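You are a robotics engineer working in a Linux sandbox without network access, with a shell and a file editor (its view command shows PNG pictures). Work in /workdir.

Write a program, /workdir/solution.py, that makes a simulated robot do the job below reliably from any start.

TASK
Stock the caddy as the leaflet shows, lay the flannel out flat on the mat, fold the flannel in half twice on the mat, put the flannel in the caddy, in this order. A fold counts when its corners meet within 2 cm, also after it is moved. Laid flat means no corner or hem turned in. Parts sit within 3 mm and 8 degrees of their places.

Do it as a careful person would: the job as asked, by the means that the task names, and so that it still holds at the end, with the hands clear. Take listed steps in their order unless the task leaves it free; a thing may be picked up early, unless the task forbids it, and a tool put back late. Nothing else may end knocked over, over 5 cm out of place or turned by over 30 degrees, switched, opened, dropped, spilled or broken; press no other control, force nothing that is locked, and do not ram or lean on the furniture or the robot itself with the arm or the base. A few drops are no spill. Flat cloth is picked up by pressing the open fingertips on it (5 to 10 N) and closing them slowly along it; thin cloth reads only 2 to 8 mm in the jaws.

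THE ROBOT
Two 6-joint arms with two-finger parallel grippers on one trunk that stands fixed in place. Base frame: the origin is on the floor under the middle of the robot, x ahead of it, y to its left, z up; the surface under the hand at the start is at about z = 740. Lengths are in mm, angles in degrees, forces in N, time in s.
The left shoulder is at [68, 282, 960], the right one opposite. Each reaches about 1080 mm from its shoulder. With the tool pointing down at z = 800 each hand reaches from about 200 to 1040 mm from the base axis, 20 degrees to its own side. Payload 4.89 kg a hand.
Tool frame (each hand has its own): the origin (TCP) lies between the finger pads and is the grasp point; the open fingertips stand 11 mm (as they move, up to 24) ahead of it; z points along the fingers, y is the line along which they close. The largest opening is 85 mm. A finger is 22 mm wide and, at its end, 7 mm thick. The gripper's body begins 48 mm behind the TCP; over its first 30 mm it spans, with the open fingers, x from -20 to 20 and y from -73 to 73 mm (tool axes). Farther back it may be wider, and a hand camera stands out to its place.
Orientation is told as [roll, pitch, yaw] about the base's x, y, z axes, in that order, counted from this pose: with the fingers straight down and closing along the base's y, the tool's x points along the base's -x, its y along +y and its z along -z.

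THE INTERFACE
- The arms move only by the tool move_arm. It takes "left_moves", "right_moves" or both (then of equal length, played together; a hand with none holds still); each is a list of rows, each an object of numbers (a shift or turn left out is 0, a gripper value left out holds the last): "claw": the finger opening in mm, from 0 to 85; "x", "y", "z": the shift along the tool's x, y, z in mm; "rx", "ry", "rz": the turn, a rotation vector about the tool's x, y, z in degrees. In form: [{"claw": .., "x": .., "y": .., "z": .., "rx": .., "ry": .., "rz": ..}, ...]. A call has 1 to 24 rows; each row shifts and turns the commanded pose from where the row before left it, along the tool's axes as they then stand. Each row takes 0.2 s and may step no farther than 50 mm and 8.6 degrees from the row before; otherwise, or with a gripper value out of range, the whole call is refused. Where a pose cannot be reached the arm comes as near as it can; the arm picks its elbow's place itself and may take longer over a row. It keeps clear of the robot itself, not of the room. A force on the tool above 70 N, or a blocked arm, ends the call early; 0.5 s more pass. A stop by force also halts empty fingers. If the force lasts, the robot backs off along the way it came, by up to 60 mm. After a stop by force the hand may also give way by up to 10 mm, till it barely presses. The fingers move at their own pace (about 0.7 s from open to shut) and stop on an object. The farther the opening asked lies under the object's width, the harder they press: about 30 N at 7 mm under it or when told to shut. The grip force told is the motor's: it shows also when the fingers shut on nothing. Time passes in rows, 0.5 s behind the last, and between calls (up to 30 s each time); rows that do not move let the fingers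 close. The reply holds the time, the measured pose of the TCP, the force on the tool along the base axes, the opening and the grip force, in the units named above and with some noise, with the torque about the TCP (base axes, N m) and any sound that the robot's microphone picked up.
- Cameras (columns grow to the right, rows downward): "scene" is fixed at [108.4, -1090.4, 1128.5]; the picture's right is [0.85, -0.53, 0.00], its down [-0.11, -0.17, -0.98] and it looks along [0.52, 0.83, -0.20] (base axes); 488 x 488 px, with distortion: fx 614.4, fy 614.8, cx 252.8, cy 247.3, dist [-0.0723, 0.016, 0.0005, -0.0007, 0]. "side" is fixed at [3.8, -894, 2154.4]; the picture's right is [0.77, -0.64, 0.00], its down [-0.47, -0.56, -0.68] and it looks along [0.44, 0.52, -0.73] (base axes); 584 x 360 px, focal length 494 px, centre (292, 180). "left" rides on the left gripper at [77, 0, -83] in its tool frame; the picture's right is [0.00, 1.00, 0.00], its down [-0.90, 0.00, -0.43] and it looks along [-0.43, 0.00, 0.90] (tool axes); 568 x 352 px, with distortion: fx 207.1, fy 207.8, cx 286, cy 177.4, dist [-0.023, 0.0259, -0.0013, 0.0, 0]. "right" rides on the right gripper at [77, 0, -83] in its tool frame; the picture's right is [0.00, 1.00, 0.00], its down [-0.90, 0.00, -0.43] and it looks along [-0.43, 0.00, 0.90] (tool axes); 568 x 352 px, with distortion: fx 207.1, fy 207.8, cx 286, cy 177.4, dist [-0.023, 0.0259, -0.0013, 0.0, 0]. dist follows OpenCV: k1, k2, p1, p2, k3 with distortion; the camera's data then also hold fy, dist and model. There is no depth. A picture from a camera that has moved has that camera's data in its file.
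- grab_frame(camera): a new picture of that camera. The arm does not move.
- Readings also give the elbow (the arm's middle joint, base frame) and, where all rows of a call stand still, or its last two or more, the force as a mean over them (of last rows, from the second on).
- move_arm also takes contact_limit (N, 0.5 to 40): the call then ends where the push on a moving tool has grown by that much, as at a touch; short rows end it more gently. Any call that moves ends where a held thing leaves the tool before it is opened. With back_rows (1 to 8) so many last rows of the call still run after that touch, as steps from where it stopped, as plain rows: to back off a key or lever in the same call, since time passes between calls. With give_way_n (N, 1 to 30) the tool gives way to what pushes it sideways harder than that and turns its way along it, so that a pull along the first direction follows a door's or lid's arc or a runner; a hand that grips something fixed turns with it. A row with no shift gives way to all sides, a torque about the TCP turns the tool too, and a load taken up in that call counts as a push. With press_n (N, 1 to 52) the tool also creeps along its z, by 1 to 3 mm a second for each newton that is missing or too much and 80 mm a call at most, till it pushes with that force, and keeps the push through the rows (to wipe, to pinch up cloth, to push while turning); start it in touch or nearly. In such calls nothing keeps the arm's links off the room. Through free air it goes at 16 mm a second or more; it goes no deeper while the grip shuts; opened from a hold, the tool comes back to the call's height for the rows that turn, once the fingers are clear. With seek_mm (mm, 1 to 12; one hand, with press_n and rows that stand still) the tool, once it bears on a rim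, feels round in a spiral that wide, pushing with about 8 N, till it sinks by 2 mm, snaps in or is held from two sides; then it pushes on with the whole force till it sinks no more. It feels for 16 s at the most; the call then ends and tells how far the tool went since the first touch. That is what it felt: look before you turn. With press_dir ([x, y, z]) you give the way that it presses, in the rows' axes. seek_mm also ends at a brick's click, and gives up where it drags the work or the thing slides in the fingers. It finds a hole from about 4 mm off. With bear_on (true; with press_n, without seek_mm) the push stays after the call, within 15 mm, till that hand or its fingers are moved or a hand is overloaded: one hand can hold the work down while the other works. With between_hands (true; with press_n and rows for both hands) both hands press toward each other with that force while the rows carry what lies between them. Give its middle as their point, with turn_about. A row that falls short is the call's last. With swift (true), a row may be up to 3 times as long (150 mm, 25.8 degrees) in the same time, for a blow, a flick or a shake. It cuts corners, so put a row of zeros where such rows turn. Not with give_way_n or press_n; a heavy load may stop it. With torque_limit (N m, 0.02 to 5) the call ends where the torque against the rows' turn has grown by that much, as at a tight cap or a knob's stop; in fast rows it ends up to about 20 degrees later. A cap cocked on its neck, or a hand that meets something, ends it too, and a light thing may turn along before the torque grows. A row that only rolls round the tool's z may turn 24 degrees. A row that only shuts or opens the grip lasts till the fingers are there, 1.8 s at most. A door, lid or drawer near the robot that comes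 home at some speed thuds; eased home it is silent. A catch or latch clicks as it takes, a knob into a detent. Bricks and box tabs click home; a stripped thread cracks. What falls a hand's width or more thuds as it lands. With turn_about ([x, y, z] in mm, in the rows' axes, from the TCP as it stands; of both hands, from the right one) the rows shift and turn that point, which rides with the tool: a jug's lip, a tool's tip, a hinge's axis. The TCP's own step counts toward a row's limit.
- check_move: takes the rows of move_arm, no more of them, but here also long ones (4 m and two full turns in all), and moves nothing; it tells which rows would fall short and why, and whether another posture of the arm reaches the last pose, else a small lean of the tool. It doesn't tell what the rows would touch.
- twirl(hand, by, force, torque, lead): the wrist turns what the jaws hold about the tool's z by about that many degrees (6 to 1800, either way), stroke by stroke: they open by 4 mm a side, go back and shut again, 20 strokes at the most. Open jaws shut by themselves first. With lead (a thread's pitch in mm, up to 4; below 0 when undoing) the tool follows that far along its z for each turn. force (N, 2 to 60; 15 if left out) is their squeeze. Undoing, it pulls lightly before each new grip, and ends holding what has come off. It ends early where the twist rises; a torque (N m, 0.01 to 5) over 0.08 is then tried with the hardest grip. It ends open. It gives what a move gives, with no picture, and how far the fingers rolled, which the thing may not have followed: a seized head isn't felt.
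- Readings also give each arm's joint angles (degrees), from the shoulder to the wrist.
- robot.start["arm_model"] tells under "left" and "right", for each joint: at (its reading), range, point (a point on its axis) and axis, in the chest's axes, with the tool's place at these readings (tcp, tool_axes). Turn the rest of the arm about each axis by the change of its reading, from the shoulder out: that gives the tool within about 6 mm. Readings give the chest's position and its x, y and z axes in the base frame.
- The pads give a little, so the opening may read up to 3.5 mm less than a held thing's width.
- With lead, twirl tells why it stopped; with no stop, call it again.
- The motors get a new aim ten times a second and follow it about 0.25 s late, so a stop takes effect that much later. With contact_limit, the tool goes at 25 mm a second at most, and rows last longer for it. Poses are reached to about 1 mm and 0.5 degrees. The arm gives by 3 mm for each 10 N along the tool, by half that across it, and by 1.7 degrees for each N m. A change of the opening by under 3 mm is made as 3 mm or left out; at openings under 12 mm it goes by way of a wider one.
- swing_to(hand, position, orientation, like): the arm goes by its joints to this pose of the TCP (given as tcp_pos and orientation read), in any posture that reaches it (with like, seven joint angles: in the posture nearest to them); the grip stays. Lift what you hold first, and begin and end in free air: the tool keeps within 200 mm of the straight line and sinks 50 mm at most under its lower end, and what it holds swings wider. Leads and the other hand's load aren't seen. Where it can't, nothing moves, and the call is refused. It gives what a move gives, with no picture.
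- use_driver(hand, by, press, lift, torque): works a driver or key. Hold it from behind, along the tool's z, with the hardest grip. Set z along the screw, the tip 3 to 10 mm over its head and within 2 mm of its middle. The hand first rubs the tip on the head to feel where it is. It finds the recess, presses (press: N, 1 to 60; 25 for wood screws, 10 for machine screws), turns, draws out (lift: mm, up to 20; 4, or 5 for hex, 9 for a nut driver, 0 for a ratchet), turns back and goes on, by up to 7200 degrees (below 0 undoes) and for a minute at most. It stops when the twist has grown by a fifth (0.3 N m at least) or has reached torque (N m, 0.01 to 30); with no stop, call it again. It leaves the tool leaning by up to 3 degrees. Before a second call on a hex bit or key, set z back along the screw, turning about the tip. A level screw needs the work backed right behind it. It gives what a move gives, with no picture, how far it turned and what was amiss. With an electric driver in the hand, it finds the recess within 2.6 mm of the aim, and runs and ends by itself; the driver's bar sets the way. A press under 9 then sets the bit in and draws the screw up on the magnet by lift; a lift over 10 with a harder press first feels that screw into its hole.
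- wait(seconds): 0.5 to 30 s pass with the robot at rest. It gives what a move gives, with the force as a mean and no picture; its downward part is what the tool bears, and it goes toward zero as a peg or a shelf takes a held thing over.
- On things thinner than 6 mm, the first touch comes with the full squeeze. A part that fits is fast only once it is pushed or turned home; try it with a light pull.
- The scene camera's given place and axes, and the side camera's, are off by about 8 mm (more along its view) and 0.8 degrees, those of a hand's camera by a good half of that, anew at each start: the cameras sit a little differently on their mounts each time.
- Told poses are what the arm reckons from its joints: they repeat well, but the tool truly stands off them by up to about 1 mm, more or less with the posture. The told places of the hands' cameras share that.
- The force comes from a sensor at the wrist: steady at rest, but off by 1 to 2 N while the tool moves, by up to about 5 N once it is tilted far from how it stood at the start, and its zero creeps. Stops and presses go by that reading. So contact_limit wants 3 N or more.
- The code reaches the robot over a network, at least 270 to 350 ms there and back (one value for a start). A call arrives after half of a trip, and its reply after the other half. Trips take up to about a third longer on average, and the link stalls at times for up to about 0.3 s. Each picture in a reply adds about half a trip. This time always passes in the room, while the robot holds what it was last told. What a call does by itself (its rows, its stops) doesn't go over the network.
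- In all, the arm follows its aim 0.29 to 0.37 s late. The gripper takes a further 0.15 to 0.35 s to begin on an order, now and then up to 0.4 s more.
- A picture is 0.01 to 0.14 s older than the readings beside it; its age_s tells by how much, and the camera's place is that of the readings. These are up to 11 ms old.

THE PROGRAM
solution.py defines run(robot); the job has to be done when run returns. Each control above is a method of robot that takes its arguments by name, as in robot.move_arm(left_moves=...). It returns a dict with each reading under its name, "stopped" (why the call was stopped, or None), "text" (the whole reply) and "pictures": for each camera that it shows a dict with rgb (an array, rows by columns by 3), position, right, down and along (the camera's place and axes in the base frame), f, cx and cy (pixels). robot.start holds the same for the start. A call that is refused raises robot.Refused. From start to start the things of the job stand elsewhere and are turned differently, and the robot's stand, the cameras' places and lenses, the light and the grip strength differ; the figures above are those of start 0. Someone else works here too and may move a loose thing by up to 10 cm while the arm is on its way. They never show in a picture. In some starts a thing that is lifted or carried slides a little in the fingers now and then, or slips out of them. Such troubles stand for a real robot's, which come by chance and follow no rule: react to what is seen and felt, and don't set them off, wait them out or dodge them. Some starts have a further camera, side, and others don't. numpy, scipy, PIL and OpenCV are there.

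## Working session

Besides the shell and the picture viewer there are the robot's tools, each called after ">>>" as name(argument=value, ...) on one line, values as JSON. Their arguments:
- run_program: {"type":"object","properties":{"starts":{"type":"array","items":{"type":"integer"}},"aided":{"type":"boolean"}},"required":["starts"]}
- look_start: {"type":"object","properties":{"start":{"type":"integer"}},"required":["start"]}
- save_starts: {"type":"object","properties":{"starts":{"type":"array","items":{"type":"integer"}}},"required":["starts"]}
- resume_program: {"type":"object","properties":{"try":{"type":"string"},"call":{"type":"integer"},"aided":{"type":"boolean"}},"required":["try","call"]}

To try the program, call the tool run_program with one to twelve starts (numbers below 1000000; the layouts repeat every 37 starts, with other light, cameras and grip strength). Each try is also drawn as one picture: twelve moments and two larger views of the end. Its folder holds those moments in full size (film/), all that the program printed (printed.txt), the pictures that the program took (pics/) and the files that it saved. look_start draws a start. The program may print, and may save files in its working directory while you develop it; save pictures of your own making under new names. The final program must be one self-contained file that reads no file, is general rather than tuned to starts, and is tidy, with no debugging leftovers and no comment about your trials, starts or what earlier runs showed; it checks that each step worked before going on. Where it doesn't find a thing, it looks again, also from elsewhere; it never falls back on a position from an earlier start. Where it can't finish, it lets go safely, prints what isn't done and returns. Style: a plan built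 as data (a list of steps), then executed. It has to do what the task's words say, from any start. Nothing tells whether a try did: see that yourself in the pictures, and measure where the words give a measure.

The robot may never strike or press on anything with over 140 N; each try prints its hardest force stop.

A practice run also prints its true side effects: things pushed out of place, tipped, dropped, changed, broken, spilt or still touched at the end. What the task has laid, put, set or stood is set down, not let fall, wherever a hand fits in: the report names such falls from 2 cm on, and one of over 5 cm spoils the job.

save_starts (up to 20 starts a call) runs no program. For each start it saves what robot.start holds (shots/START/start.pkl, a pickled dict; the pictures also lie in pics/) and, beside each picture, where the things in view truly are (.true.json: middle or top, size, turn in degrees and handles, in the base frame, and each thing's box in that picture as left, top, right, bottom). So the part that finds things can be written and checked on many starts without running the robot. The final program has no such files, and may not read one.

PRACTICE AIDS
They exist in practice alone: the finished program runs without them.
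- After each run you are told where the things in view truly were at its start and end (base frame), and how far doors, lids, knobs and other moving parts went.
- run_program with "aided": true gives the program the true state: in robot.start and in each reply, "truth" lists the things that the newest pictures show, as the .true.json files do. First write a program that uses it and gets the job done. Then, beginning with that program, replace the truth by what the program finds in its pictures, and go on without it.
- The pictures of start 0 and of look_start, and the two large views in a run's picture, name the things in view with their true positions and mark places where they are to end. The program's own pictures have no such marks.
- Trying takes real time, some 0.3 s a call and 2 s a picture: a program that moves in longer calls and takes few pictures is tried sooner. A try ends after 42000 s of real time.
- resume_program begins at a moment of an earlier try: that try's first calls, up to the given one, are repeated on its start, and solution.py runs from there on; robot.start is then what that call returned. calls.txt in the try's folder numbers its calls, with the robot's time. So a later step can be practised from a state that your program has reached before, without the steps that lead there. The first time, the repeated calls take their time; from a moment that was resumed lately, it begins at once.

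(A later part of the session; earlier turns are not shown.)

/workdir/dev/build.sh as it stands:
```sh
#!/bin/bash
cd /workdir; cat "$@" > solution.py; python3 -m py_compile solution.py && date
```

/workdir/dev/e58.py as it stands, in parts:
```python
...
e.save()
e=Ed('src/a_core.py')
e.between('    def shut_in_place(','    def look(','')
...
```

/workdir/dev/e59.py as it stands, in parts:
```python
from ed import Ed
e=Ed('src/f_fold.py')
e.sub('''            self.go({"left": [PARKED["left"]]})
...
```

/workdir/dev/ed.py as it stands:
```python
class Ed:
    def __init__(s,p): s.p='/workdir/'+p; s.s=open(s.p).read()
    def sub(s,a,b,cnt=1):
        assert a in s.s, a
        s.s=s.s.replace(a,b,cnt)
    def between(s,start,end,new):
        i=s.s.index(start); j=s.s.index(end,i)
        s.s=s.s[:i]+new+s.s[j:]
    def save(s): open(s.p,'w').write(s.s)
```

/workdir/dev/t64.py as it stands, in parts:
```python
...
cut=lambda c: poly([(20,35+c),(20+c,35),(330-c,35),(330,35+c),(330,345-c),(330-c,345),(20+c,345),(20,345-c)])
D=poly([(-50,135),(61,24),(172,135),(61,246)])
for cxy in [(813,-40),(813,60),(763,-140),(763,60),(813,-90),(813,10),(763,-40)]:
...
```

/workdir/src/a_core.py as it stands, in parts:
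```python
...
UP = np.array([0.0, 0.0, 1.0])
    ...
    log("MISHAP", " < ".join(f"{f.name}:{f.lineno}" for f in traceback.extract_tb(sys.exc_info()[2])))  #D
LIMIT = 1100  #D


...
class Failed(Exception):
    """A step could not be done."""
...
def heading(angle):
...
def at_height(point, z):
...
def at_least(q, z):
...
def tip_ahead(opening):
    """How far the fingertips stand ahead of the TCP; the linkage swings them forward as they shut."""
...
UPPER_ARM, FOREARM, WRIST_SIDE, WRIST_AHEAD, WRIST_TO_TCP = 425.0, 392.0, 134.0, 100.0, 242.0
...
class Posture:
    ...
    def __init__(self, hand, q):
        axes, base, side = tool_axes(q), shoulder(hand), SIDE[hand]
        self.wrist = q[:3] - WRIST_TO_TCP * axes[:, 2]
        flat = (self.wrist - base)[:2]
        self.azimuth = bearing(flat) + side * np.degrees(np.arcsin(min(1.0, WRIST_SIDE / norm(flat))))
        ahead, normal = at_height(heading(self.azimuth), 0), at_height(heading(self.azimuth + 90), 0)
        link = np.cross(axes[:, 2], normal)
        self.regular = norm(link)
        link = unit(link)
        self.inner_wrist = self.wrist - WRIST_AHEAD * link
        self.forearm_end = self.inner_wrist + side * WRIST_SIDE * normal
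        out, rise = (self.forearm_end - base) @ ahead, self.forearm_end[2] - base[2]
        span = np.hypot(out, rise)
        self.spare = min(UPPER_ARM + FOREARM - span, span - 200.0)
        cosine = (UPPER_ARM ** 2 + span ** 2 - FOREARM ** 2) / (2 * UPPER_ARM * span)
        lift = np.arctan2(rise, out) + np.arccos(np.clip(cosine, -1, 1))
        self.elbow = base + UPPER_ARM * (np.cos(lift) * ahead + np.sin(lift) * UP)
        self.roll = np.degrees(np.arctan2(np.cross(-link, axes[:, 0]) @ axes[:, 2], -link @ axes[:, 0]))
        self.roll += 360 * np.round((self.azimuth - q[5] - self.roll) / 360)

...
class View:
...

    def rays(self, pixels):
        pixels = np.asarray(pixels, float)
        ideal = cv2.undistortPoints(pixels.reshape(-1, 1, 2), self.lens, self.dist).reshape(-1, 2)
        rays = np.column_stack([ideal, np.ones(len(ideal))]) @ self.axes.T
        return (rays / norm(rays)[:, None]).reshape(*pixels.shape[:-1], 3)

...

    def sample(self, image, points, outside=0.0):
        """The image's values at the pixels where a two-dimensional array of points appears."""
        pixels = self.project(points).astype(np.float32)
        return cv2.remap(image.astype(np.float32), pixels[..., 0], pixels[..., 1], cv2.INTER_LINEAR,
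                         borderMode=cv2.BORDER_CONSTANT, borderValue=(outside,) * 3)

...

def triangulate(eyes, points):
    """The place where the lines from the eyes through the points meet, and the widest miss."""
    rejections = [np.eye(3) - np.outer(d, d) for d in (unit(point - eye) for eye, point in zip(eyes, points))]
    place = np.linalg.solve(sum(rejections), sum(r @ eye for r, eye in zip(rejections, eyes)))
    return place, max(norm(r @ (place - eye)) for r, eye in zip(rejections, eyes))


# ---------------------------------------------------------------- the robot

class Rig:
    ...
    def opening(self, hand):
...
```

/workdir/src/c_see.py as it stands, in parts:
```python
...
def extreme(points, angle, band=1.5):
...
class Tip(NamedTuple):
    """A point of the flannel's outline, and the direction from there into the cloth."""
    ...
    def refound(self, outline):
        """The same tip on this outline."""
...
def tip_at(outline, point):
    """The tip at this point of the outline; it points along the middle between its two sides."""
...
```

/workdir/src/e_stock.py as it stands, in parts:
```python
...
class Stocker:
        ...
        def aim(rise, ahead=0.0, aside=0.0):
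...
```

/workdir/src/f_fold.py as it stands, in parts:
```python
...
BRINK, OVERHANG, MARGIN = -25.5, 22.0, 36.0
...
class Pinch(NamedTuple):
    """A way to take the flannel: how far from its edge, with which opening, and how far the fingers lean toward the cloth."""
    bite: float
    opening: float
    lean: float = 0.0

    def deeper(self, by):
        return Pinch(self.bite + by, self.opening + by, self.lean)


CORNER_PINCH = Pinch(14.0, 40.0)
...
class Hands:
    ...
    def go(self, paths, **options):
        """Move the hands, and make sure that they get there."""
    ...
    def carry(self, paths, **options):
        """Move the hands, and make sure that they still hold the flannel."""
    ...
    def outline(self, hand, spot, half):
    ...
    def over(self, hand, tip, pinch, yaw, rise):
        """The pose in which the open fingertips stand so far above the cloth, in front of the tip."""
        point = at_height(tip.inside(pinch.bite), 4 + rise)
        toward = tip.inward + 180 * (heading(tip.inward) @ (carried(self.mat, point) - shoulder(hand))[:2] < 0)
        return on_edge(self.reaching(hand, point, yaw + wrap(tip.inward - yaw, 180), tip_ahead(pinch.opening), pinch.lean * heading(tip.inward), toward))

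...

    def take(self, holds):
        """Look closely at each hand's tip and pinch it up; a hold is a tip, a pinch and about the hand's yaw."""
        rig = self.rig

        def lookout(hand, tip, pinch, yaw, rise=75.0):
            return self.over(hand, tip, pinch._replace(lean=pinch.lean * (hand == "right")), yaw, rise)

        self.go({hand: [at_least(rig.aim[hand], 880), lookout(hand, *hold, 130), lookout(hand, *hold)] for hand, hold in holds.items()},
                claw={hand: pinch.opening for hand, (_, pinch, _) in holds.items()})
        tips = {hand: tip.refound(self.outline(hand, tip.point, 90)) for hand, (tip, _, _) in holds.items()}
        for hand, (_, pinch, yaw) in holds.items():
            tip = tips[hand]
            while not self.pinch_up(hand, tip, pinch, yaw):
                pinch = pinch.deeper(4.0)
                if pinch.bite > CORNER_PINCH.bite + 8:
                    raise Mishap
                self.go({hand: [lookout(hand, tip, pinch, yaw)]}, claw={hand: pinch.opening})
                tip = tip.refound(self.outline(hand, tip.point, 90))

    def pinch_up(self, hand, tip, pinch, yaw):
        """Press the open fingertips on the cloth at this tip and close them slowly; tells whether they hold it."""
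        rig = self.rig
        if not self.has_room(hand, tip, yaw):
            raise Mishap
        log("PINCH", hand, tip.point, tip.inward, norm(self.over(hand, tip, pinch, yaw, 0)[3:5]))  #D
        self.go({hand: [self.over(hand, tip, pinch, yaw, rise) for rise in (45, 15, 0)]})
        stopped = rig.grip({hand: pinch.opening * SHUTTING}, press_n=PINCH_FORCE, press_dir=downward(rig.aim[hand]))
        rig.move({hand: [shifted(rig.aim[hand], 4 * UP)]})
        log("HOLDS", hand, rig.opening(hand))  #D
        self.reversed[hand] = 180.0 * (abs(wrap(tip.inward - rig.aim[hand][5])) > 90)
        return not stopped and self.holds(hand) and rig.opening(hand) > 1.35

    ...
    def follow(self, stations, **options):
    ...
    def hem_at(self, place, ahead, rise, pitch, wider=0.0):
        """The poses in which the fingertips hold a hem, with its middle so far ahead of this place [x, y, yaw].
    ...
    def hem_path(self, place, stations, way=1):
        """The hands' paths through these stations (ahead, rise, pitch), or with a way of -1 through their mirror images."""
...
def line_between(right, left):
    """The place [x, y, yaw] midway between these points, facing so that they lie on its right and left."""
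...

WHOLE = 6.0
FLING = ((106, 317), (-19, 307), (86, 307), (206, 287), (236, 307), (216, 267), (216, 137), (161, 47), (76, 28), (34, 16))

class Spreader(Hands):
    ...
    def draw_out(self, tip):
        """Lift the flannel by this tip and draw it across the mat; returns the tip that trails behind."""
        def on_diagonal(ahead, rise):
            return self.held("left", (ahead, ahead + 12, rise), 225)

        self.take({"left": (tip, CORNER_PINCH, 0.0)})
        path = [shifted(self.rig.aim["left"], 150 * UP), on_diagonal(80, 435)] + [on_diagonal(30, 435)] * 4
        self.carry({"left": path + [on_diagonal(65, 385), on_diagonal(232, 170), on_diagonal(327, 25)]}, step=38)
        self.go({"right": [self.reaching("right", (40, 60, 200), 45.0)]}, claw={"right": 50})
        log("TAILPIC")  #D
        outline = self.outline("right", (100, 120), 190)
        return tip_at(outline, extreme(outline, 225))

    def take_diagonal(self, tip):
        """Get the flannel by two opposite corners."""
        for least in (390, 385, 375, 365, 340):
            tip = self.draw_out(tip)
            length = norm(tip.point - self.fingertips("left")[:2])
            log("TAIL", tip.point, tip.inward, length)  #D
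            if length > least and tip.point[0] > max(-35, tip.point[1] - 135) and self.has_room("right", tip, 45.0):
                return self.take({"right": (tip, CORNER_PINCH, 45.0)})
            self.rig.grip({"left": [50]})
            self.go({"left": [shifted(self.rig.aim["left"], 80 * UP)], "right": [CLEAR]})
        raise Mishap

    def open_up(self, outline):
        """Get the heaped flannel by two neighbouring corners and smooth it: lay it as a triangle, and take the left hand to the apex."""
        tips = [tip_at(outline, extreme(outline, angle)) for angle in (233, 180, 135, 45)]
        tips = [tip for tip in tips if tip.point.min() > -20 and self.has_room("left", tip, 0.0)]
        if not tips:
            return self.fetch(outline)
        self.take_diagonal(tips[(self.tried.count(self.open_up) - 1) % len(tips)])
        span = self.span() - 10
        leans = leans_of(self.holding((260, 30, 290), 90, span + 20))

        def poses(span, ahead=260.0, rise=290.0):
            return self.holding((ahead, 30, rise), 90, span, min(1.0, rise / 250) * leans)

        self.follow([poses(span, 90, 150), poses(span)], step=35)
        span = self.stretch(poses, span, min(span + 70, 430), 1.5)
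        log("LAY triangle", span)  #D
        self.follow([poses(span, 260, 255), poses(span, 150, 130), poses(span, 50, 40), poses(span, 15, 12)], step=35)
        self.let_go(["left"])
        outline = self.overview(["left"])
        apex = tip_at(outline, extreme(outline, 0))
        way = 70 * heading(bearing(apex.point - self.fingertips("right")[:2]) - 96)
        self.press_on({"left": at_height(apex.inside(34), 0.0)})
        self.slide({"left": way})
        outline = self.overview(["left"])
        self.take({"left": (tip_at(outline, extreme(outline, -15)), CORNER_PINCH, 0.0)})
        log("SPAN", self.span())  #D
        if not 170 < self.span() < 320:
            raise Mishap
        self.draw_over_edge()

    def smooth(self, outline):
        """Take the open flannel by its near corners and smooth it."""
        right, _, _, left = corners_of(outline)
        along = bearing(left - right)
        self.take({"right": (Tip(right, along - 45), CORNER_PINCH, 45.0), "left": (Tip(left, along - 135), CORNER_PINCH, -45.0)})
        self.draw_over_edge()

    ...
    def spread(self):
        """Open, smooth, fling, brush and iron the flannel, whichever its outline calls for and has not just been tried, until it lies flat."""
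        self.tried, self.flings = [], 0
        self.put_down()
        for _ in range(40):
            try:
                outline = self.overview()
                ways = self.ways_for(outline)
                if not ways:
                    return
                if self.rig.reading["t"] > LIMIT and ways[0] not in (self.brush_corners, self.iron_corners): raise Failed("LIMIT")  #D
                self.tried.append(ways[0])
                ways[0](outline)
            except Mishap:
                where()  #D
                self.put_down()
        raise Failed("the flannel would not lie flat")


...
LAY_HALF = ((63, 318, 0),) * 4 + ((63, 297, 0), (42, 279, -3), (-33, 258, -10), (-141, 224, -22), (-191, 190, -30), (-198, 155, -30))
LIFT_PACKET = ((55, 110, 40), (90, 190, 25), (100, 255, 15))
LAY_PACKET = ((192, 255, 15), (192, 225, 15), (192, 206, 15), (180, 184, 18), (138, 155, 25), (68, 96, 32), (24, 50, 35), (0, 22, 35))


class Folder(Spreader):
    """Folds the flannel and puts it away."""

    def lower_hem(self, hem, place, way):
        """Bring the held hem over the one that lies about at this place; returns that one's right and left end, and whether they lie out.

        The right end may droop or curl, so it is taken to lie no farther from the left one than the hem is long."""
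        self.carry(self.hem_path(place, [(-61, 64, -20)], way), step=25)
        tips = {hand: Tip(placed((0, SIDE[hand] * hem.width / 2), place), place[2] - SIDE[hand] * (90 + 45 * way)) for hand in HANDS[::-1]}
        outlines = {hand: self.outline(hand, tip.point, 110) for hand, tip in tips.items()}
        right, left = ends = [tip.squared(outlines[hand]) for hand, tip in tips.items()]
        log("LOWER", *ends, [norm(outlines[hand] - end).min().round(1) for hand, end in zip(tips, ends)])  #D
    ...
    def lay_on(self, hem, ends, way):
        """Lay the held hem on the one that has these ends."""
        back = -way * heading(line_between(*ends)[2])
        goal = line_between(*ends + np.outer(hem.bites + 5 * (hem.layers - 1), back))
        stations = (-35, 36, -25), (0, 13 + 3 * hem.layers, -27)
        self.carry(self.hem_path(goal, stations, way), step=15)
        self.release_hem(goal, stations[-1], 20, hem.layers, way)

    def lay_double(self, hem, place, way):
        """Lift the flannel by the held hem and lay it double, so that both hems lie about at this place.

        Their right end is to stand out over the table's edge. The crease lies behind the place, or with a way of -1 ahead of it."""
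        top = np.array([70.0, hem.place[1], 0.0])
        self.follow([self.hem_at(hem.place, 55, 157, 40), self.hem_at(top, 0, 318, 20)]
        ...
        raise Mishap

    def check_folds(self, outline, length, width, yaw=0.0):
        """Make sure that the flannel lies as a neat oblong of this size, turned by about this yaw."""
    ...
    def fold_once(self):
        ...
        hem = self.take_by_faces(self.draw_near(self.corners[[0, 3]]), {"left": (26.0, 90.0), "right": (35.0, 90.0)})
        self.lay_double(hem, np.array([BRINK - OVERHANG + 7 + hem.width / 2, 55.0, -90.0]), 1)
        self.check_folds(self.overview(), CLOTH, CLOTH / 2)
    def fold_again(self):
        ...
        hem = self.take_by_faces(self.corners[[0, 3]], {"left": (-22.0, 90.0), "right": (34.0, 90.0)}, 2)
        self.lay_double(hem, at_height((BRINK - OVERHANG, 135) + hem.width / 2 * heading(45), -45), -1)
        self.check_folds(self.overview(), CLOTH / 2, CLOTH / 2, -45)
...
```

```bash
cd /workdir/dev && cat > e60.py <<'EOF'
from ed import Ed
e=Ed('src/f_fold.py')
e.sub('''    """A way to take the flannel: how far from its edge, with which opening, and how far the fingers lean toward the cloth."""
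    bite: float
    opening: float
    lean: float = 0.0

    def deeper(self, by):
        return Pinch(self.bite + by, self.opening + by, self.lean)
''','''    """A way to pinch up a tip of the flannel: how far from its end, and with which opening."""
    bite: float
    opening: float

    def deeper(self, by):
        return Pinch(self.bite + by, self.opening + by)
''')
e.sub('tip_ahead(pinch.opening), pinch.lean * heading(tip.inward), toward))','tip_ahead(pinch.opening), toward=toward))')
e.between('    def take(self, holds):','    def pinch_up(','''    def take(self, holds):
        """Look closely at each hand's tip and pinch it up, a little deeper at each try; a hold is a tip and about the hand's yaw."""
        self.go({hand: [at_least(self.rig.aim[hand], 880)] + [self.over(hand, tip, CORNER_PINCH, yaw, rise) for rise in (130, 75)]
                 for hand, (tip, yaw) in holds.items()}, claw=dict.fromkeys(holds, CORNER_PINCH.opening))
        holds = {hand: (tip.refound(self.outline(hand, tip.point, 90)), yaw) for hand, (tip, yaw) in holds.items()}
        for hand, (tip, yaw) in holds.items():
            pinch = CORNER_PINCH
            while not self.pinch_up(hand, tip, pinch, yaw):
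                pinch = pinch.deeper(4.0)
                if pinch.bite > CORNER_PINCH.bite + 8:
                    raise Mishap
                self.go({hand: [self.over(hand, tip, pinch, yaw, 75)]}, claw={hand: pinch.opening})
                tip = tip.refound(self.outline(hand, tip.point, 90))

''')
e.sub('self.take({"left": (tip, CORNER_PINCH, 0.0)})','self.take({"left": (tip, 0.0)})')
e.sub('self.take({"right": (tip, CORNER_PINCH, 45.0)})','self.take({"right": (tip, 45.0)})')
e.sub('self.take({"left": (tip_at(outline, extreme(outline, -15)), CORNER_PINCH, 0.0)})','self.take({"left": (tip_at(outline, extreme(outline, -15)), 0.0)})')
e.sub('self.take({"right": (Tip(right, along - 45), CORNER_PINCH, 45.0), "left": (Tip(left, along - 135), CORNER_PINCH, -45.0)})','self.take({"right": (Tip(right, along - 45), 45.0), "left": (Tip(left, along - 135), -45.0)})')
e.sub('''        for _ in range(40):
            try:''','''        while self.rig.reading["t"] < TIME_ALLOWED:
            try:''')
e.sub('''                if self.rig.reading["t"] > LIMIT and ways[0] not in (self.brush_corners, self.iron_corners): raise Failed("LIMIT")  #D
''','')
e.sub('WHOLE = 6.0\n','WHOLE, TIME_ALLOWED = 6.0, 1800.0\n')
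e.between('LAY_PACKET = ','\n\n\nclass Folder','LAY_PACKET = ((208, 255, 15), (208, 225, 15), (208, 206, 15), (195, 184, 18), (150, 155, 25), (72, 98, 32), (24, 52, 35), (0, 22, 35))')
e.sub('''        back = -way * heading(line_between(*ends)[2])
        goal = line_between(*ends + np.outer(hem.bites + 5 * (hem.layers - 1), back))
''','''        yaw, slack = line_between(*ends)[2], hem.layers - 1
        goal = line_between(*ends - np.outer(hem.bites + 5 * slack, way * heading(yaw)) + 2 * slack * heading(yaw - 90))
''')
e.between('    def lay_double(','    def check_folds(','''    def lay_double(self, hem, end, yaw, way):
        """Lift the flannel by the held hem and lay it double, turned by this yaw and so that the right ends of its hems lie at this point.

        The crease comes to lie behind the hems, or with a way of -1 ahead of them."""
        top, place = np.array([70.0, hem.place[1], 0.0]), at_height(end + hem.width / 2 * heading(yaw + 90), yaw)
        self.follow([self.hem_at(hem.place, 55, 157, 40), self.hem_at(top, 0, 318, 20)]
                    + [self.hem_at(top + share * (place - top), 60 * share * way, 318, 20 * (1 - share)) for share in (0.25, 0.5, 0.75, 1.0)], step=30)
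        for play in (6, 6, 8, 10):
            self.carry(self.hem_path(place, LAY_HALF, way), step=25)
            ends, whole = self.lower_hem(hem, place, way)
            miss = end[0] - ends[0, 0]
            if whole and abs(miss) < play:
                return self.lay_on(hem, ends, way)
            self.carry(self.hem_path(place, [(-28, 183, -10)], way))
            place[0] += 0.85 * miss
        raise Mishap

''')
e.sub('self.lay_double(hem, np.array([BRINK - OVERHANG + 7 + hem.width / 2, 55.0, -90.0]), 1)','self.lay_double(hem, (BRINK - OVERHANG, 55.0), -90.0, 1)')
e.sub('self.lay_double(hem, at_height((BRINK - OVERHANG, 135) + hem.width / 2 * heading(45), -45), -1)','self.lay_double(hem, (BRINK - OVERHANG - 5, 150.0), -45.0, -1)')
e.save()
e=Ed('src/a_core.py')
e.sub('LIMIT = 1100  #D\n','')
e.save()
EOF
python e60.py; sed -i 's/D=poly(\[(-50,135),(61,24),(172,135),(61,246)\])/D=poly([(-52,140),(59,29),(170,140),(59,251)])/' t64.py; python t64.py 2>&1 | tail -40
cat > unused.py <<'EOF'
import ast,sys,re,collections
s=open(sys.argv[1]).read(); t=ast.parse(s)
uses=collections.Counter()
for n in ast.walk(t):
    if isinstance(n,ast.Name) and isinstance(n.ctx,ast.Load): uses[n.id]+=1
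    if isinstance(n,ast.Attribute) and isinstance(n.ctx,ast.Load): uses[n.attr]+=1
for n in ast.walk(t):
    if isinstance(n,(ast.FunctionDef,ast.ClassDef)) and not uses[n.name] and n.name not in('run','__init__'): print('def',n.name,n.lineno)
    if isinstance(n,ast.Attribute) and isinstance(n.ctx,ast.Store) and not uses[n.attr]: print('attr',n.attr,n.lineno)
    if isinstance(n,(ast.Import,ast.ImportFrom)):
        for a in n.names:
            if not uses[(a.asname or a.name)]: print('import',a.name)
    if isinstance(n,ast.FunctionDef):
        loads={m.id for m in ast.walk(n) if isinstance(m,ast.Name) and isinstance(m.ctx,ast.Load)}
        for m in ast.walk(n):
            if isinstance(m,ast.Name) and isinstance(m.ctx,ast.Store) and m.id not in loads and m.id!='_': print('local',m.id,m.lineno)
        for a in n.args.args:
            if a.arg not in loads and a.arg!='self': print('arg',n.name,a.arg,n.lineno)
for n in t.body:
    if isinstance(n,ast.Assign):
        for m in ast.walk(n):
            if isinstance(m,ast.Name) and isinstance(m.ctx,ast.Store) and not uses[m.id]: print('const',m.id,m.lineno)
import builtins
defined={m.id for m in ast.walk(t) if isinstance(m,ast.Name) and isinstance(m.ctx,ast.Store)}|{n.name for n in ast.walk(t) if isinstance(n,(ast.FunctionDef,ast.ClassDef))}|{a.arg for a in ast.walk(t) if isinstance(a,ast.arg)}|{(a.asname or a.name) for n in ast.walk(t) if isinstance(n,(ast.Import,ast.ImportFrom)) for a in n.names}|set(dir(builtins))|{n.name for n in ast.walk(t) if isinstance(n,ast.ExceptHandler)}
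for m in ast.walk(t):
    if isinstance(m,ast.Name) and m.id not in defined: print('UNDEFINED',m.id,m.lineno)
EOF
cat > final.sh <<'EOF'
#!/bin/bash
cd /workdir; cat src/{a_core,b_fit,d_bench,c_see,e_stock,f_fold,g_plan}.py | grep -v '#D$' | python3 -c "
import sys,re
print(re.sub(r'\n{4,}','\n\n\n',sys.stdin.read()).rstrip())" > ${1:-solution.py}; python3 -m py_compile ${1:-solution.py} && python3 dev/unused.py ${1:-solution.py}; wc -l ${1:-solution.py}; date
EOF
chmod +x final.sh; ./final.sh dev/final_try.py
```

```text
(813, -40)
   t 325
(813, 60)
   stroke<iron<iron_corners<spread gap 450 spare 1 roll 68 reg 1.00 lean 1 rows 64 caddy 34 low 5 bend 137 body 464
   t 330
(763, -140)
   stroke<iron<iron_corners<spread gap 336 spare 2 roll 66 reg 1.00 lean 4 rows 64 caddy 35 low 5 bend 142 body 452
   t 324
(763, 60)
   scoop<take_by_faces<fold_again gap 75 spare 16 roll 62 reg 0.69 lean 57 rows 28 caddy 37 low 1 bend 228 body 207
   t 329
(813, -90)
   t 324
(813, 10)
   stroke<iron<iron_corners<spread gap 445 spare 2 roll 64 reg 1.00 lean 3 rows 64 caddy 34 low 5 bend 138 body 464
   t 327
(763, -40)
   t 324
def triangulate 242
def on_plane 222
attr elbow 144
1884 dev/final_try.py
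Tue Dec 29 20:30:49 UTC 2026
```

```bash
cd /workdir/dev && cat > e61.py <<'EOF'
from ed import Ed
e=Ed('src/a_core.py')
e.between('def triangulate(','# ---------------------------------------------------------------- the robot','')
e.between('    def rays(self','    def sample(','')
e.sub('''        cosine = (UPPER_ARM ** 2 + span ** 2 - FOREARM ** 2) / (2 * UPPER_ARM * span)
        lift = np.arctan2(rise, out) + np.arccos(np.clip(cosine, -1, 1))
        self.elbow = base + UPPER_ARM * (np.cos(lift) * ahead + np.sin(lift) * UP)
''','''        cosine = (UPPER_ARM ** 2 + span ** 2 - FOREARM ** 2) / (2 * UPPER_ARM * span)  #D
        lift = np.arctan2(rise, out) + np.arccos(np.clip(cosine, -1, 1))  #D
        self.elbow = base + UPPER_ARM * (np.cos(lift) * ahead + np.sin(lift) * UP)  #D
''')
e.save()
EOF
python e61.py; ./final.sh dev/final_try.py; python t64.py 2>&1 | tail -3; cat > exp23.py <<'EOF'

TIME_ALLOWED = 540
_plan = plan_for


def plan_for(stocker, folder):
    return [step for step in _plan(stocker, folder) if not step.text.startswith("seat")]
EOF
cd ..; dev/build.sh src/{a_core,b_fit,d_bench,c_see,e_stock,f_fold,g_plan}.py dev/exp23.py; cp solution.py dev/sol_058.txt; cp src/f_fold.py dev/f_fold_v19.txt
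```

```text
1864 dev/final_try.py
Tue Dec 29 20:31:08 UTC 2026
   t 327
(763, -40)
   t 324
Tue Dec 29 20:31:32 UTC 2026
```

>>> run_program(starts=[40,42,43,45,46,50,52,53,58,59,61,63], aided=true)

```text
start 40: the program ran to its end; ended at 560 s after 239 calls; force stops 0; side effects: none; picture: runs/058_start40/film.png
truly, at the start (base frame, mm): red compound stick middle [770.0, -435.0, 771.0], turned 160.0 degrees; green compound stick middle [851.0, -343.0, 771.0], turned 53.0 degrees; white compound stick middle [952.0, -244.0, 771.0], turned 60.0 degrees; felt drum middle [963.0, -360.0, 754.0], turned 2.0 degrees; felt drum middle [755.0, -335.0, 754.0], turned 123.0 degrees; polish pot middle [648.0, -392.0, 764.0], turned 54.0 degrees; flannel middle [764.0, 173.0, 764.0], its own corners [[806.0, 266.0, 753.0], [748.0, 191.0, 743.0], [727.0, 62.0, 743.0], [804.0, 160.0, 743.0]], 18% lying open; mat top [783.0, 205.0, 742.0], turned -90.0 degrees; caddy top [731.0, -140.0, 746.0], turned -90.0 degrees; polishing caddy middle [763.0, -140.0, 764.0], turned -90.0 degrees
truly, at the end (base frame, mm): red compound stick middle [770.0, -435.0, 771.0], turned 160.0 degrees; green compound stick middle [851.0, -343.0, 771.0], turned 53.0 degrees; white compound stick middle [952.0, -244.0, 771.0], turned 60.0 degrees; felt drum middle [963.0, -360.0, 754.0], turned 2.0 degrees; felt drum middle [755.0, -335.0, 754.0], turned 123.0 degrees; polish pot middle [648.0, -392.0, 764.0], turned 54.0 degrees; flannel middle [764.0, 204.0, 750.0], its own corners [[847.0, 48.0, 749.0], [653.0, 42.0, 743.0], [616.0, 352.0, 743.0], [855.0, 334.0, 757.0]], 65% lying open; mat top [783.0, 205.0, 742.0], turned -90.0 degrees; caddy top [731.0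, -140.0, 746.0], turned -90.0 degrees; polishing caddy middle [763.0, -140.0, 764.0], turned -90.0 degrees
Stopped: the flannel would not lie flat. Not done: lay the flannel out flat; fold the flannel in half; fold the flannel in half again; see where the caddy stands; put the flannel in the caddy.

start 42: the program ran to its end; ended at 792 s after 304 calls; force stops 0; side effects: none; picture: runs/058_start42/film.png
truly, at the start (base frame, mm): red compound stick middle [929.0, -338.0, 771.0], turned -156.0 degrees; green compound stick middle [868.0, -216.0, 771.0], turned -56.0 degrees; white compound stick middle [985.0, -230.0, 771.0], turned -13.0 degrees; felt drum middle [805.0, -299.0, 754.0], turned -82.0 degrees; felt drum middle [948.0, -98.0, 754.0], turned -110.0 degrees; polish pot middle [752.0, -233.0, 764.0], turned -27.0 degrees; flannel middle [751.0, 295.0, 764.0], its own corners [[819.0, 372.0, 752.0], [745.0, 318.0, 743.0], [708.0, 209.0, 743.0], [783.0, 252.0, 743.0]], 16% lying open; caddy top [731.0, -40.0, 746.0], turned -90.0 degrees
truly, at the end (base frame, mm): red compound stick middle [929.0, -338.0, 771.0], turned -156.0 degrees; green compound stick middle [868.0, -216.0, 771.0], turned -56.0 degrees; white compound stick middle [985.0, -230.0, 771.0], turned -13.0 degrees; felt drum middle [805.0, -299.0, 754.0], turned -82.0 degrees; felt drum middle [948.0, -98.0, 754.0], turned -110.0 degrees; polish pot middle [752.0, -233.0, 764.0], turned -27.0 degrees; flannel middle [756.0, 303.0, 750.0], its own corners [[679.0, 313.0, 749.0], [640.0, 443.0, 764.0], [860.0, 428.0, 748.0], [830.0, 145.0, 749.0]], 53% lying open; mat top [783.0, 305.0, 742.0], turned -90.0 degrees; caddy top [731.0, -40.0, 746.0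], turned -90.0 degrees
Stopped: the flannel would not lie flat. Not done: lay the flannel out flat; fold the flannel in half; fold the flannel in half again; see where the caddy stands; put the flannel in the caddy.

start 43: the program ran to its end; ended at 618 s after 268 calls; force stops 0; side effects: none; picture: runs/058_start43/film.png
truly, at the start (base frame, mm): red compound stick middle [867.0, -217.0, 771.0], turned -71.0 degrees; green compound stick middle [675.0, -168.0, 771.0], turned -54.0 degrees; white compound stick middle [928.0, -167.0, 771.0], turned 116.0 degrees; felt drum middle [931.0, -240.0, 754.0], turned 169.0 degrees; felt drum middle [990.0, -59.0, 754.0], turned 0.0 degrees; polish pot middle [747.0, -213.0, 764.0], turned 51.0 degrees; flannel middle [797.0, 307.0, 764.0], its own corners [[807.0, 415.0, 753.0], [780.0, 316.0, 743.0], [777.0, 184.0, 743.0], [844.0, 325.0, 744.0]], 18% lying open; mat top [783.0, 355.0, 742.0], turned -90.0 degrees; caddy top [731.0, 10.0, 746.0], turned -90.0 degrees
truly, at the end (base frame, mm): red compound stick middle [867.0, -217.0, 771.0], turned -71.0 degrees; green compound stick middle [675.0, -168.0, 771.0], turned -54.0 degrees; white compound stick middle [928.0, -167.0, 771.0], turned 116.0 degrees; felt drum middle [931.0, -240.0, 754.0], turned 169.0 degrees; felt drum middle [990.0, -59.0, 754.0], turned 0.0 degrees; polish pot middle [747.0, -213.0, 764.0], turned 51.0 degrees; flannel middle [737.0, 16.0, 751.0], its own corners [[659.0, 87.0, 752.0], [663.0, 91.0, 748.0], [655.0, 83.0, 747.0], [659.0, 82.0, 760.0]], 26% lying open; mat top [783.0, 355.0, 742.0], turned -90.0 degrees; caddy top [731.0, 10.0, 746.0], turned -90.0 degrees

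start 45: the program ran to its end; ended at 542 s after 243 calls; force stops 0; side effects: none; picture: runs/058_start45/film.png
truly, at the start (base frame, mm): red compound stick middle [827.0, -92.0, 771.0], turned -80.0 degrees; green compound stick middle [737.0, -181.0, 771.0], turned -111.0 degrees; white compound stick middle [885.0, -123.0, 771.0], turned 94.0 degrees; felt drum middle [794.0, -160.0, 754.0], turned 139.0 degrees; felt drum middle [881.0, -254.0, 754.0], turned 50.0 degrees; polish pot middle [786.0, -233.0, 764.0], turned -90.0 degrees; flannel middle [879.0, 391.0, 764.0], its own corners [[884.0, 495.0, 754.0], [864.0, 398.0, 743.0], [881.0, 261.0, 743.0], [936.0, 411.0, 743.0]], 18% lying open; mat top [833.0, 405.0, 742.0], turned -90.0 degrees; caddy top [781.0, 60.0, 746.0], turned -90.0 degrees; polishing caddy middle [813.0, 60.0, 764.0], turned -90.0 degrees
truly, at the end (base frame, mm): red compound stick middle [827.0, -92.0, 771.0], turned -80.0 degrees; green compound stick middle [737.0, -181.0, 771.0], turned -111.0 degrees; white compound stick middle [885.0, -123.0, 771.0], turned 94.0 degrees; felt drum middle [794.0, -160.0, 754.0], turned 139.0 degrees; felt drum middle [881.0, -254.0, 754.0], turned 50.0 degrees; polish pot middle [786.0, -233.0, 764.0], turned -90.0 degrees; flannel middle [781.0, 61.0, 751.0], its own corners [[702.0, 133.0, 756.0], [709.0, 140.0, 754.0], [700.0, 129.0, 751.0], [706.0, 132.0, 757.0]], 26% lying open; mat top [833.0, 405.0, 742.0], turned -90.0 degrees; caddy top [781.0, 60.0, 746.0], turned -90.0 degrees

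start 46: the program ran to its end; ended at 573 s after 242 calls; force stops 0; side effects: none; picture: runs/058_start46/film.png
truly, at the start (base frame, mm): red compound stick middle [921.0, -438.0, 771.0], turned -146.0 degrees; green compound stick middle [688.0, -306.0, 771.0], turned 128.0 degrees; white compound stick middle [955.0, -204.0, 771.0], turned 38.0 degrees; felt drum middle [917.0, -354.0, 754.0], turned 142.0 degrees; felt drum middle [679.0, -389.0, 754.0], turned 121.0 degrees; polish pot middle [836.0, -314.0, 764.0], turned 171.0 degrees; flannel middle [820.0, 276.0, 765.0], its own corners [[840.0, 364.0, 758.0], [801.0, 284.0, 743.0], [810.0, 167.0, 743.0], [872.0, 275.0, 750.0]], 16% lying open; mat top [783.0, 205.0, 742.0], turned -90.0 degrees; caddy top [731.0, -140.0, 746.0], turned -90.0 degrees; polishing caddy middle [763.0, -140.0, 764.0], turned -90.0 degrees
truly, at the end (base frame, mm): red compound stick middle [921.0, -438.0, 771.0], turned -146.0 degrees; green compound stick middle [688.0, -306.0, 771.0], turned 128.0 degrees; white compound stick middle [955.0, -204.0, 771.0], turned 38.0 degrees; felt drum middle [917.0, -354.0, 754.0], turned 142.0 degrees; felt drum middle [679.0, -389.0, 754.0], turned 121.0 degrees; polish pot middle [836.0, -314.0, 764.0], turned 171.0 degrees; flannel middle [764.0, 197.0, 743.0], its own corners [[921.0, 37.0, 747.0], [922.0, 354.0, 744.0], [604.0, 356.0, 748.0], [614.0, 52.0, 743.0]], 98% lying open; mat top [783.0, 205.0, 742.0], turned -90.0 degrees; caddy top [731.0, -140.0, 746.0], turned -90.0 degrees; polishing caddy middle [763.0, -140.0, 764.0], turned -90.0 degrees
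Stopped: the flannel would not lie flat. Not done: lay the flannel out flat; fold the flannel in half; fold the flannel in half again; see where the caddy stands; put the flannel in the caddy.

start 50: the program ran to its end; ended at 685 s after 313 calls; force stops 0; side effects: none; picture: runs/058_start50/film.png
truly, at the start (base frame, mm): red compound stick middle [728.0, -344.0, 771.0], turned 120.0 degrees; green compound stick middle [821.0, -240.0, 771.0], turned -169.0 degrees; white compound stick middle [813.0, -306.0, 771.0], turned -45.0 degrees; felt drum middle [750.0, -292.0, 754.0], turned -152.0 degrees; felt drum middle [724.0, -241.0, 754.0], turned 147.0 degrees; polish pot middle [895.0, -310.0, 764.0], turned 167.0 degrees; flannel middle [843.0, 294.0, 766.0], its own corners [[904.0, 370.0, 755.0], [834.0, 307.0, 743.0], [782.0, 199.0, 743.0], [887.0, 265.0, 743.0]], 17% lying open; mat top [833.0, 255.0, 742.0], turned -90.0 degrees; caddy top [781.0, -90.0, 746.0], turned -90.0 degrees
truly, at the end (base frame, mm): red compound stick middle [728.0, -344.0, 771.0], turned 120.0 degrees; green compound stick middle [821.0, -240.0, 771.0], turned -169.0 degrees; white compound stick middle [813.0, -306.0, 771.0], turned -45.0 degrees; felt drum middle [750.0, -292.0, 754.0], turned -152.0 degrees; felt drum middle [724.0, -241.0, 754.0], turned 147.0 degrees; polish pot middle [895.0, -310.0, 764.0], turned 167.0 degrees; flannel middle [787.0, -86.0, 751.0], its own corners [[713.0, -10.0, 755.0], [710.0, -10.0, 749.0], [706.0, -14.0, 749.0], [708.0, -17.0, 755.0]], 26% lying open; mat top [833.0, 255.0, 742.0], turned -90.0 degrees; caddy top [781.0, -90.0, 746.0], turned -90.0 degrees

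start 52: the program ran to its end; ended at 553 s after 198 calls; force stops 0; side effects: none; picture: runs/058_start52/film.png
truly, at the start (base frame, mm): red compound stick middle [814.0, -165.0, 771.0], turned 153.0 degrees; green compound stick middle [1021.0, -131.0, 771.0], turned -4.0 degrees; white compound stick middle [1009.0, -59.0, 771.0], turned 36.0 degrees; felt drum middle [827.0, -92.0, 754.0], turned -61.0 degrees; felt drum middle [858.0, -247.0, 754.0], turned 47.0 degrees; polish pot middle [734.0, -122.0, 764.0], turned 22.0 degrees; flannel middle [831.0, 416.0, 765.0], its own corners [[840.0, 521.0, 755.0], [807.0, 426.0, 743.0], [813.0, 313.0, 743.0], [891.0, 420.0, 746.0]], 17% lying open; caddy top [781.0, 60.0, 746.0], turned -90.0 degrees
truly, at the end (base frame, mm): red compound stick middle [814.0, -165.0, 771.0], turned 153.0 degrees; green compound stick middle [1021.0, -131.0, 771.0], turned -4.0 degrees; white compound stick middle [1009.0, -59.0, 771.0], turned 36.0 degrees; felt drum middle [827.0, -92.0, 754.0], turned -61.0 degrees; felt drum middle [858.0, -247.0, 754.0], turned 47.0 degrees; polish pot middle [734.0, -122.0, 764.0], turned 22.0 degrees; flannel middle [843.0, 444.0, 754.0], its own corners [[889.0, 547.0, 753.0], [725.0, 535.0, 746.0], [898.0, 535.0, 766.0], [878.0, 248.0, 756.0]], 27% lying open; mat top [833.0, 405.0, 742.0], turned -90.0 degrees; caddy top [781.0, 60.0, 746.0], turned -90.0 degrees
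Stopped: the flannel would not lie flat. Not done: lay the flannel out flat; fold the flannel in half; fold the flannel in half again; see where the caddy stands; put the flannel in the caddy.

start 53: the program ran to its end; ended at 551 s after 231 calls; force stops 0; side effects: none; picture: runs/058_start53/film.png
truly, at the start (base frame, mm): red compound stick middle [771.0, -350.0, 771.0], turned 145.0 degrees; green compound stick middle [664.0, -408.0, 771.0], turned -119.0 degrees; white compound stick middle [775.0, -291.0, 771.0], turned -69.0 degrees; felt drum middle [864.0, -317.0, 754.0], turned -104.0 degrees; felt drum middle [621.0, -342.0, 754.0], turned 156.0 degrees; polish pot middle [842.0, -419.0, 764.0], turned 47.0 degrees; flannel middle [761.0, 234.0, 762.0], its own corners [[793.0, 331.0, 754.0], [748.0, 249.0, 743.0], [729.0, 124.0, 743.0], [816.0, 233.0, 749.0]], 17% lying open; mat top [783.0, 205.0, 742.0], turned -90.0 degrees; caddy top [731.0, -140.0, 746.0], turned -90.0 degrees; polishing caddy middle [763.0, -140.0, 764.0], turned -90.0 degrees
truly, at the end (base frame, mm): red compound stick middle [771.0, -350.0, 771.0], turned 145.0 degrees; green compound stick middle [664.0, -408.0, 771.0], turned -119.0 degrees; white compound stick middle [775.0, -291.0, 771.0], turned -69.0 degrees; felt drum middle [864.0, -317.0, 754.0], turned -104.0 degrees; felt drum middle [621.0, -342.0, 754.0], turned 156.0 degrees; polish pot middle [842.0, -419.0, 764.0], turned 47.0 degrees; flannel middle [766.0, 196.0, 744.0], its own corners [[921.0, 36.0, 750.0], [925.0, 346.0, 743.0], [608.0, 356.0, 743.0], [607.0, 40.0, 743.0]], 99% lying open; mat top [783.0, 205.0, 742.0], turned -90.0 degrees; caddy top [731.0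, -140.0, 746.0], turned -90.0 degrees; polishing caddy middle [763.0, -140.0, 764.0], turned -90.0 degrees
Stopped: the flannel would not lie flat. Not done: lay the flannel out flat; fold the flannel in half; fold the flannel in half again; see where the caddy stands; put the flannel in the caddy.

start 58: the program ran to its end; ended at 749 s after 329 calls; force stops 0; side effects: none; picture: runs/058_start58/film.png
truly, at the start (base frame, mm): red compound stick middle [962.0, -2.0, 771.0], turned 67.0 degrees; green compound stick middle [669.0, -168.0, 771.0], turned -47.0 degrees; white compound stick middle [762.0, -141.0, 771.0], turned 59.0 degrees; felt drum middle [877.0, -151.0, 754.0], turned 56.0 degrees; felt drum middle [906.0, -209.0, 754.0], turned -163.0 degrees; polish pot middle [755.0, -254.0, 764.0], turned 5.0 degrees; flannel middle [807.0, 477.0, 766.0], its own corners [[808.0, 581.0, 750.0], [786.0, 488.0, 743.0], [783.0, 344.0, 743.0], [862.0, 485.0, 743.0]], 18% lying open; mat top [783.0, 405.0, 742.0], turned -90.0 degrees; caddy top [731.0, 60.0, 746.0], turned -90.0 degrees
truly, at the end (base frame, mm): red compound stick middle [962.0, -2.0, 771.0], turned 67.0 degrees; green compound stick middle [669.0, -168.0, 771.0], turned -47.0 degrees; white compound stick middle [762.0, -141.0, 771.0], turned 59.0 degrees; felt drum middle [877.0, -151.0, 754.0], turned 56.0 degrees; felt drum middle [906.0, -209.0, 754.0], turned -163.0 degrees; polish pot middle [755.0, -254.0, 764.0], turned 5.0 degrees; flannel middle [738.0, 68.0, 751.0], its own corners [[660.0, 141.0, 752.0], [659.0, 139.0, 750.0], [657.0, 136.0, 747.0], [657.0, 133.0, 761.0]], 25% lying open; mat top [783.0, 405.0, 742.0], turned -90.0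 degrees; caddy top [731.0, 60.0, 746.0], turned -90.0 degrees
Stopped: the flannel would not lie flat. Not done: lay the flannel out flat; fold the flannel in half; fold the flannel in half again; see where the caddy stands; put the flannel in the caddy.

start 59: the program ran to its end; ended at 615 s after 266 calls; force stops 0; side effects: none; picture: runs/058_start59/film.png
truly, at the start (base frame, mm): red compound stick middle [874.0, -180.0, 771.0], turned -31.0 degrees; green compound stick middle [812.0, -205.0, 771.0], turned 54.0 degrees; white compound stick middle [932.0, -219.0, 771.0], turned 63.0 degrees; felt drum middle [717.0, -195.0, 754.0], turned 131.0 degrees; felt drum middle [781.0, -280.0, 754.0], turned 156.0 degrees; polish pot middle [929.0, -160.0, 764.0], turned -155.0 degrees; flannel middle [753.0, 362.0, 762.0], its own corners [[818.0, 441.0, 753.0], [743.0, 384.0, 743.0], [687.0, 276.0, 743.0], [784.0, 315.0, 743.0]], 18% lying open; mat top [783.0, 355.0, 742.0], turned -90.0 degrees; caddy top [731.0, 10.0, 746.0], turned -90.0 degrees; polishing caddy middle [763.0, 10.0, 764.0], turned -90.0 degrees
truly, at the end (base frame, mm): red compound stick middle [874.0, -180.0, 771.0], turned -31.0 degrees; green compound stick middle [812.0, -205.0, 771.0], turned 54.0 degrees; white compound stick middle [932.0, -219.0, 771.0], turned 63.0 degrees; felt drum middle [717.0, -195.0, 754.0], turned 131.0 degrees; felt drum middle [781.0, -280.0, 754.0], turned 156.0 degrees; polish pot middle [929.0, -160.0, 764.0], turned -155.0 degrees; flannel middle [734.0, 12.0, 752.0], its own corners [[653.0, 80.0, 751.0], [664.0, 79.0, 766.0], [658.0, 86.0, 751.0], [655.0, 84.0, 751.0]], 25% lying open; mat top [783.0,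 355.0, 742.0], turned -90.0 degrees; caddy top [731.0, 10.0, 746.0], turned -90.0 degrees

start 61: the program ran to its end; ended at 695 s after 294 calls; force stops 0; side effects: none; picture: runs/058_start61/film.png
truly, at the start (base frame, mm): red compound stick middle [857.0, -243.0, 771.0], turned 178.0 degrees; green compound stick middle [985.0, -216.0, 771.0], turned -163.0 degrees; white compound stick middle [995.0, -71.0, 771.0], turned 4.0 degrees; felt drum middle [766.0, -332.0, 754.0], turned -168.0 degrees; felt drum middle [796.0, -154.0, 754.0], turned -103.0 degrees; polish pot middle [683.0, -181.0, 764.0], turned 125.0 degrees; flannel middle [881.0, 305.0, 766.0], its own corners [[908.0, 401.0, 755.0], [866.0, 321.0, 743.0], [844.0, 182.0, 743.0], [934.0, 304.0, 743.0]], 18% lying open; mat top [833.0, 355.0, 742.0], turned -90.0 degrees; caddy top [781.0, 10.0, 746.0], turned -90.0 degrees
truly, at the end (base frame, mm): red compound stick middle [857.0, -243.0, 771.0], turned 178.0 degrees; green compound stick middle [985.0, -216.0, 771.0], turned -163.0 degrees; white compound stick middle [995.0, -71.0, 771.0], turned 4.0 degrees; felt drum middle [766.0, -332.0, 754.0], turned -168.0 degrees; felt drum middle [796.0, -154.0, 754.0], turned -103.0 degrees; polish pot middle [683.0, -181.0, 764.0], turned 125.0 degrees; flannel middle [788.0, 22.0, 750.0], its own corners [[703.0, 88.0, 748.0], [705.0, 87.0, 747.0], [705.0, 84.0, 762.0], [706.0, 92.0, 759.0]], 26% lying open; mat top [833.0, 355.0, 742.0], turned -90.0 degrees; caddy top [781.0, 10.0, 746.0], turned -90.0 degrees

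start 63: the program ran to its end; ended at 571 s after 269 calls; force stops 0; side effects: none; picture: runs/058_start63/film.png
truly, at the start (base frame, mm): red compound stick middle [949.0, -327.0, 771.0], turned -11.0 degrees; green compound stick middle [807.0, -466.0, 771.0], turned 24.0 degrees; white compound stick middle [812.0, -320.0, 771.0], turned -97.0 degrees; felt drum middle [890.0, -415.0, 754.0], turned -14.0 degrees; felt drum middle [643.0, -352.0, 754.0], turned 87.0 degrees; polish pot middle [716.0, -340.0, 764.0], turned 90.0 degrees; flannel middle [815.0, 243.0, 764.0], its own corners [[813.0, 347.0, 764.0], [798.0, 255.0, 743.0], [799.0, 112.0, 743.0], [862.0, 267.0, 747.0]], 18% lying open; mat top [783.0, 205.0, 742.0], turned -90.0 degrees; caddy top [731.0, -140.0, 746.0], turned -90.0 degrees
truly, at the end (base frame, mm): red compound stick middle [949.0, -327.0, 771.0], turned -11.0 degrees; green compound stick middle [807.0, -466.0, 771.0], turned 24.0 degrees; white compound stick middle [812.0, -320.0, 771.0], turned -97.0 degrees; felt drum middle [890.0, -415.0, 754.0], turned -14.0 degrees; felt drum middle [643.0, -352.0, 754.0], turned 87.0 degrees; polish pot middle [716.0, -340.0, 764.0], turned 90.0 degrees; flannel middle [735.0, -141.0, 752.0], its own corners [[656.0, -67.0, 749.0], [661.0, -62.0, 748.0], [658.0, -70.0, 753.0], [657.0, -74.0, 754.0]], 26% lying open; mat top [783.0, 205.0, 742.0], turned -90.0 degrees; caddy top [731.0, -140.0, 746.0], turned -90.0 degrees; polishing caddy middle [763.0, -140.0, 764.0], turned -90.0 degrees
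```

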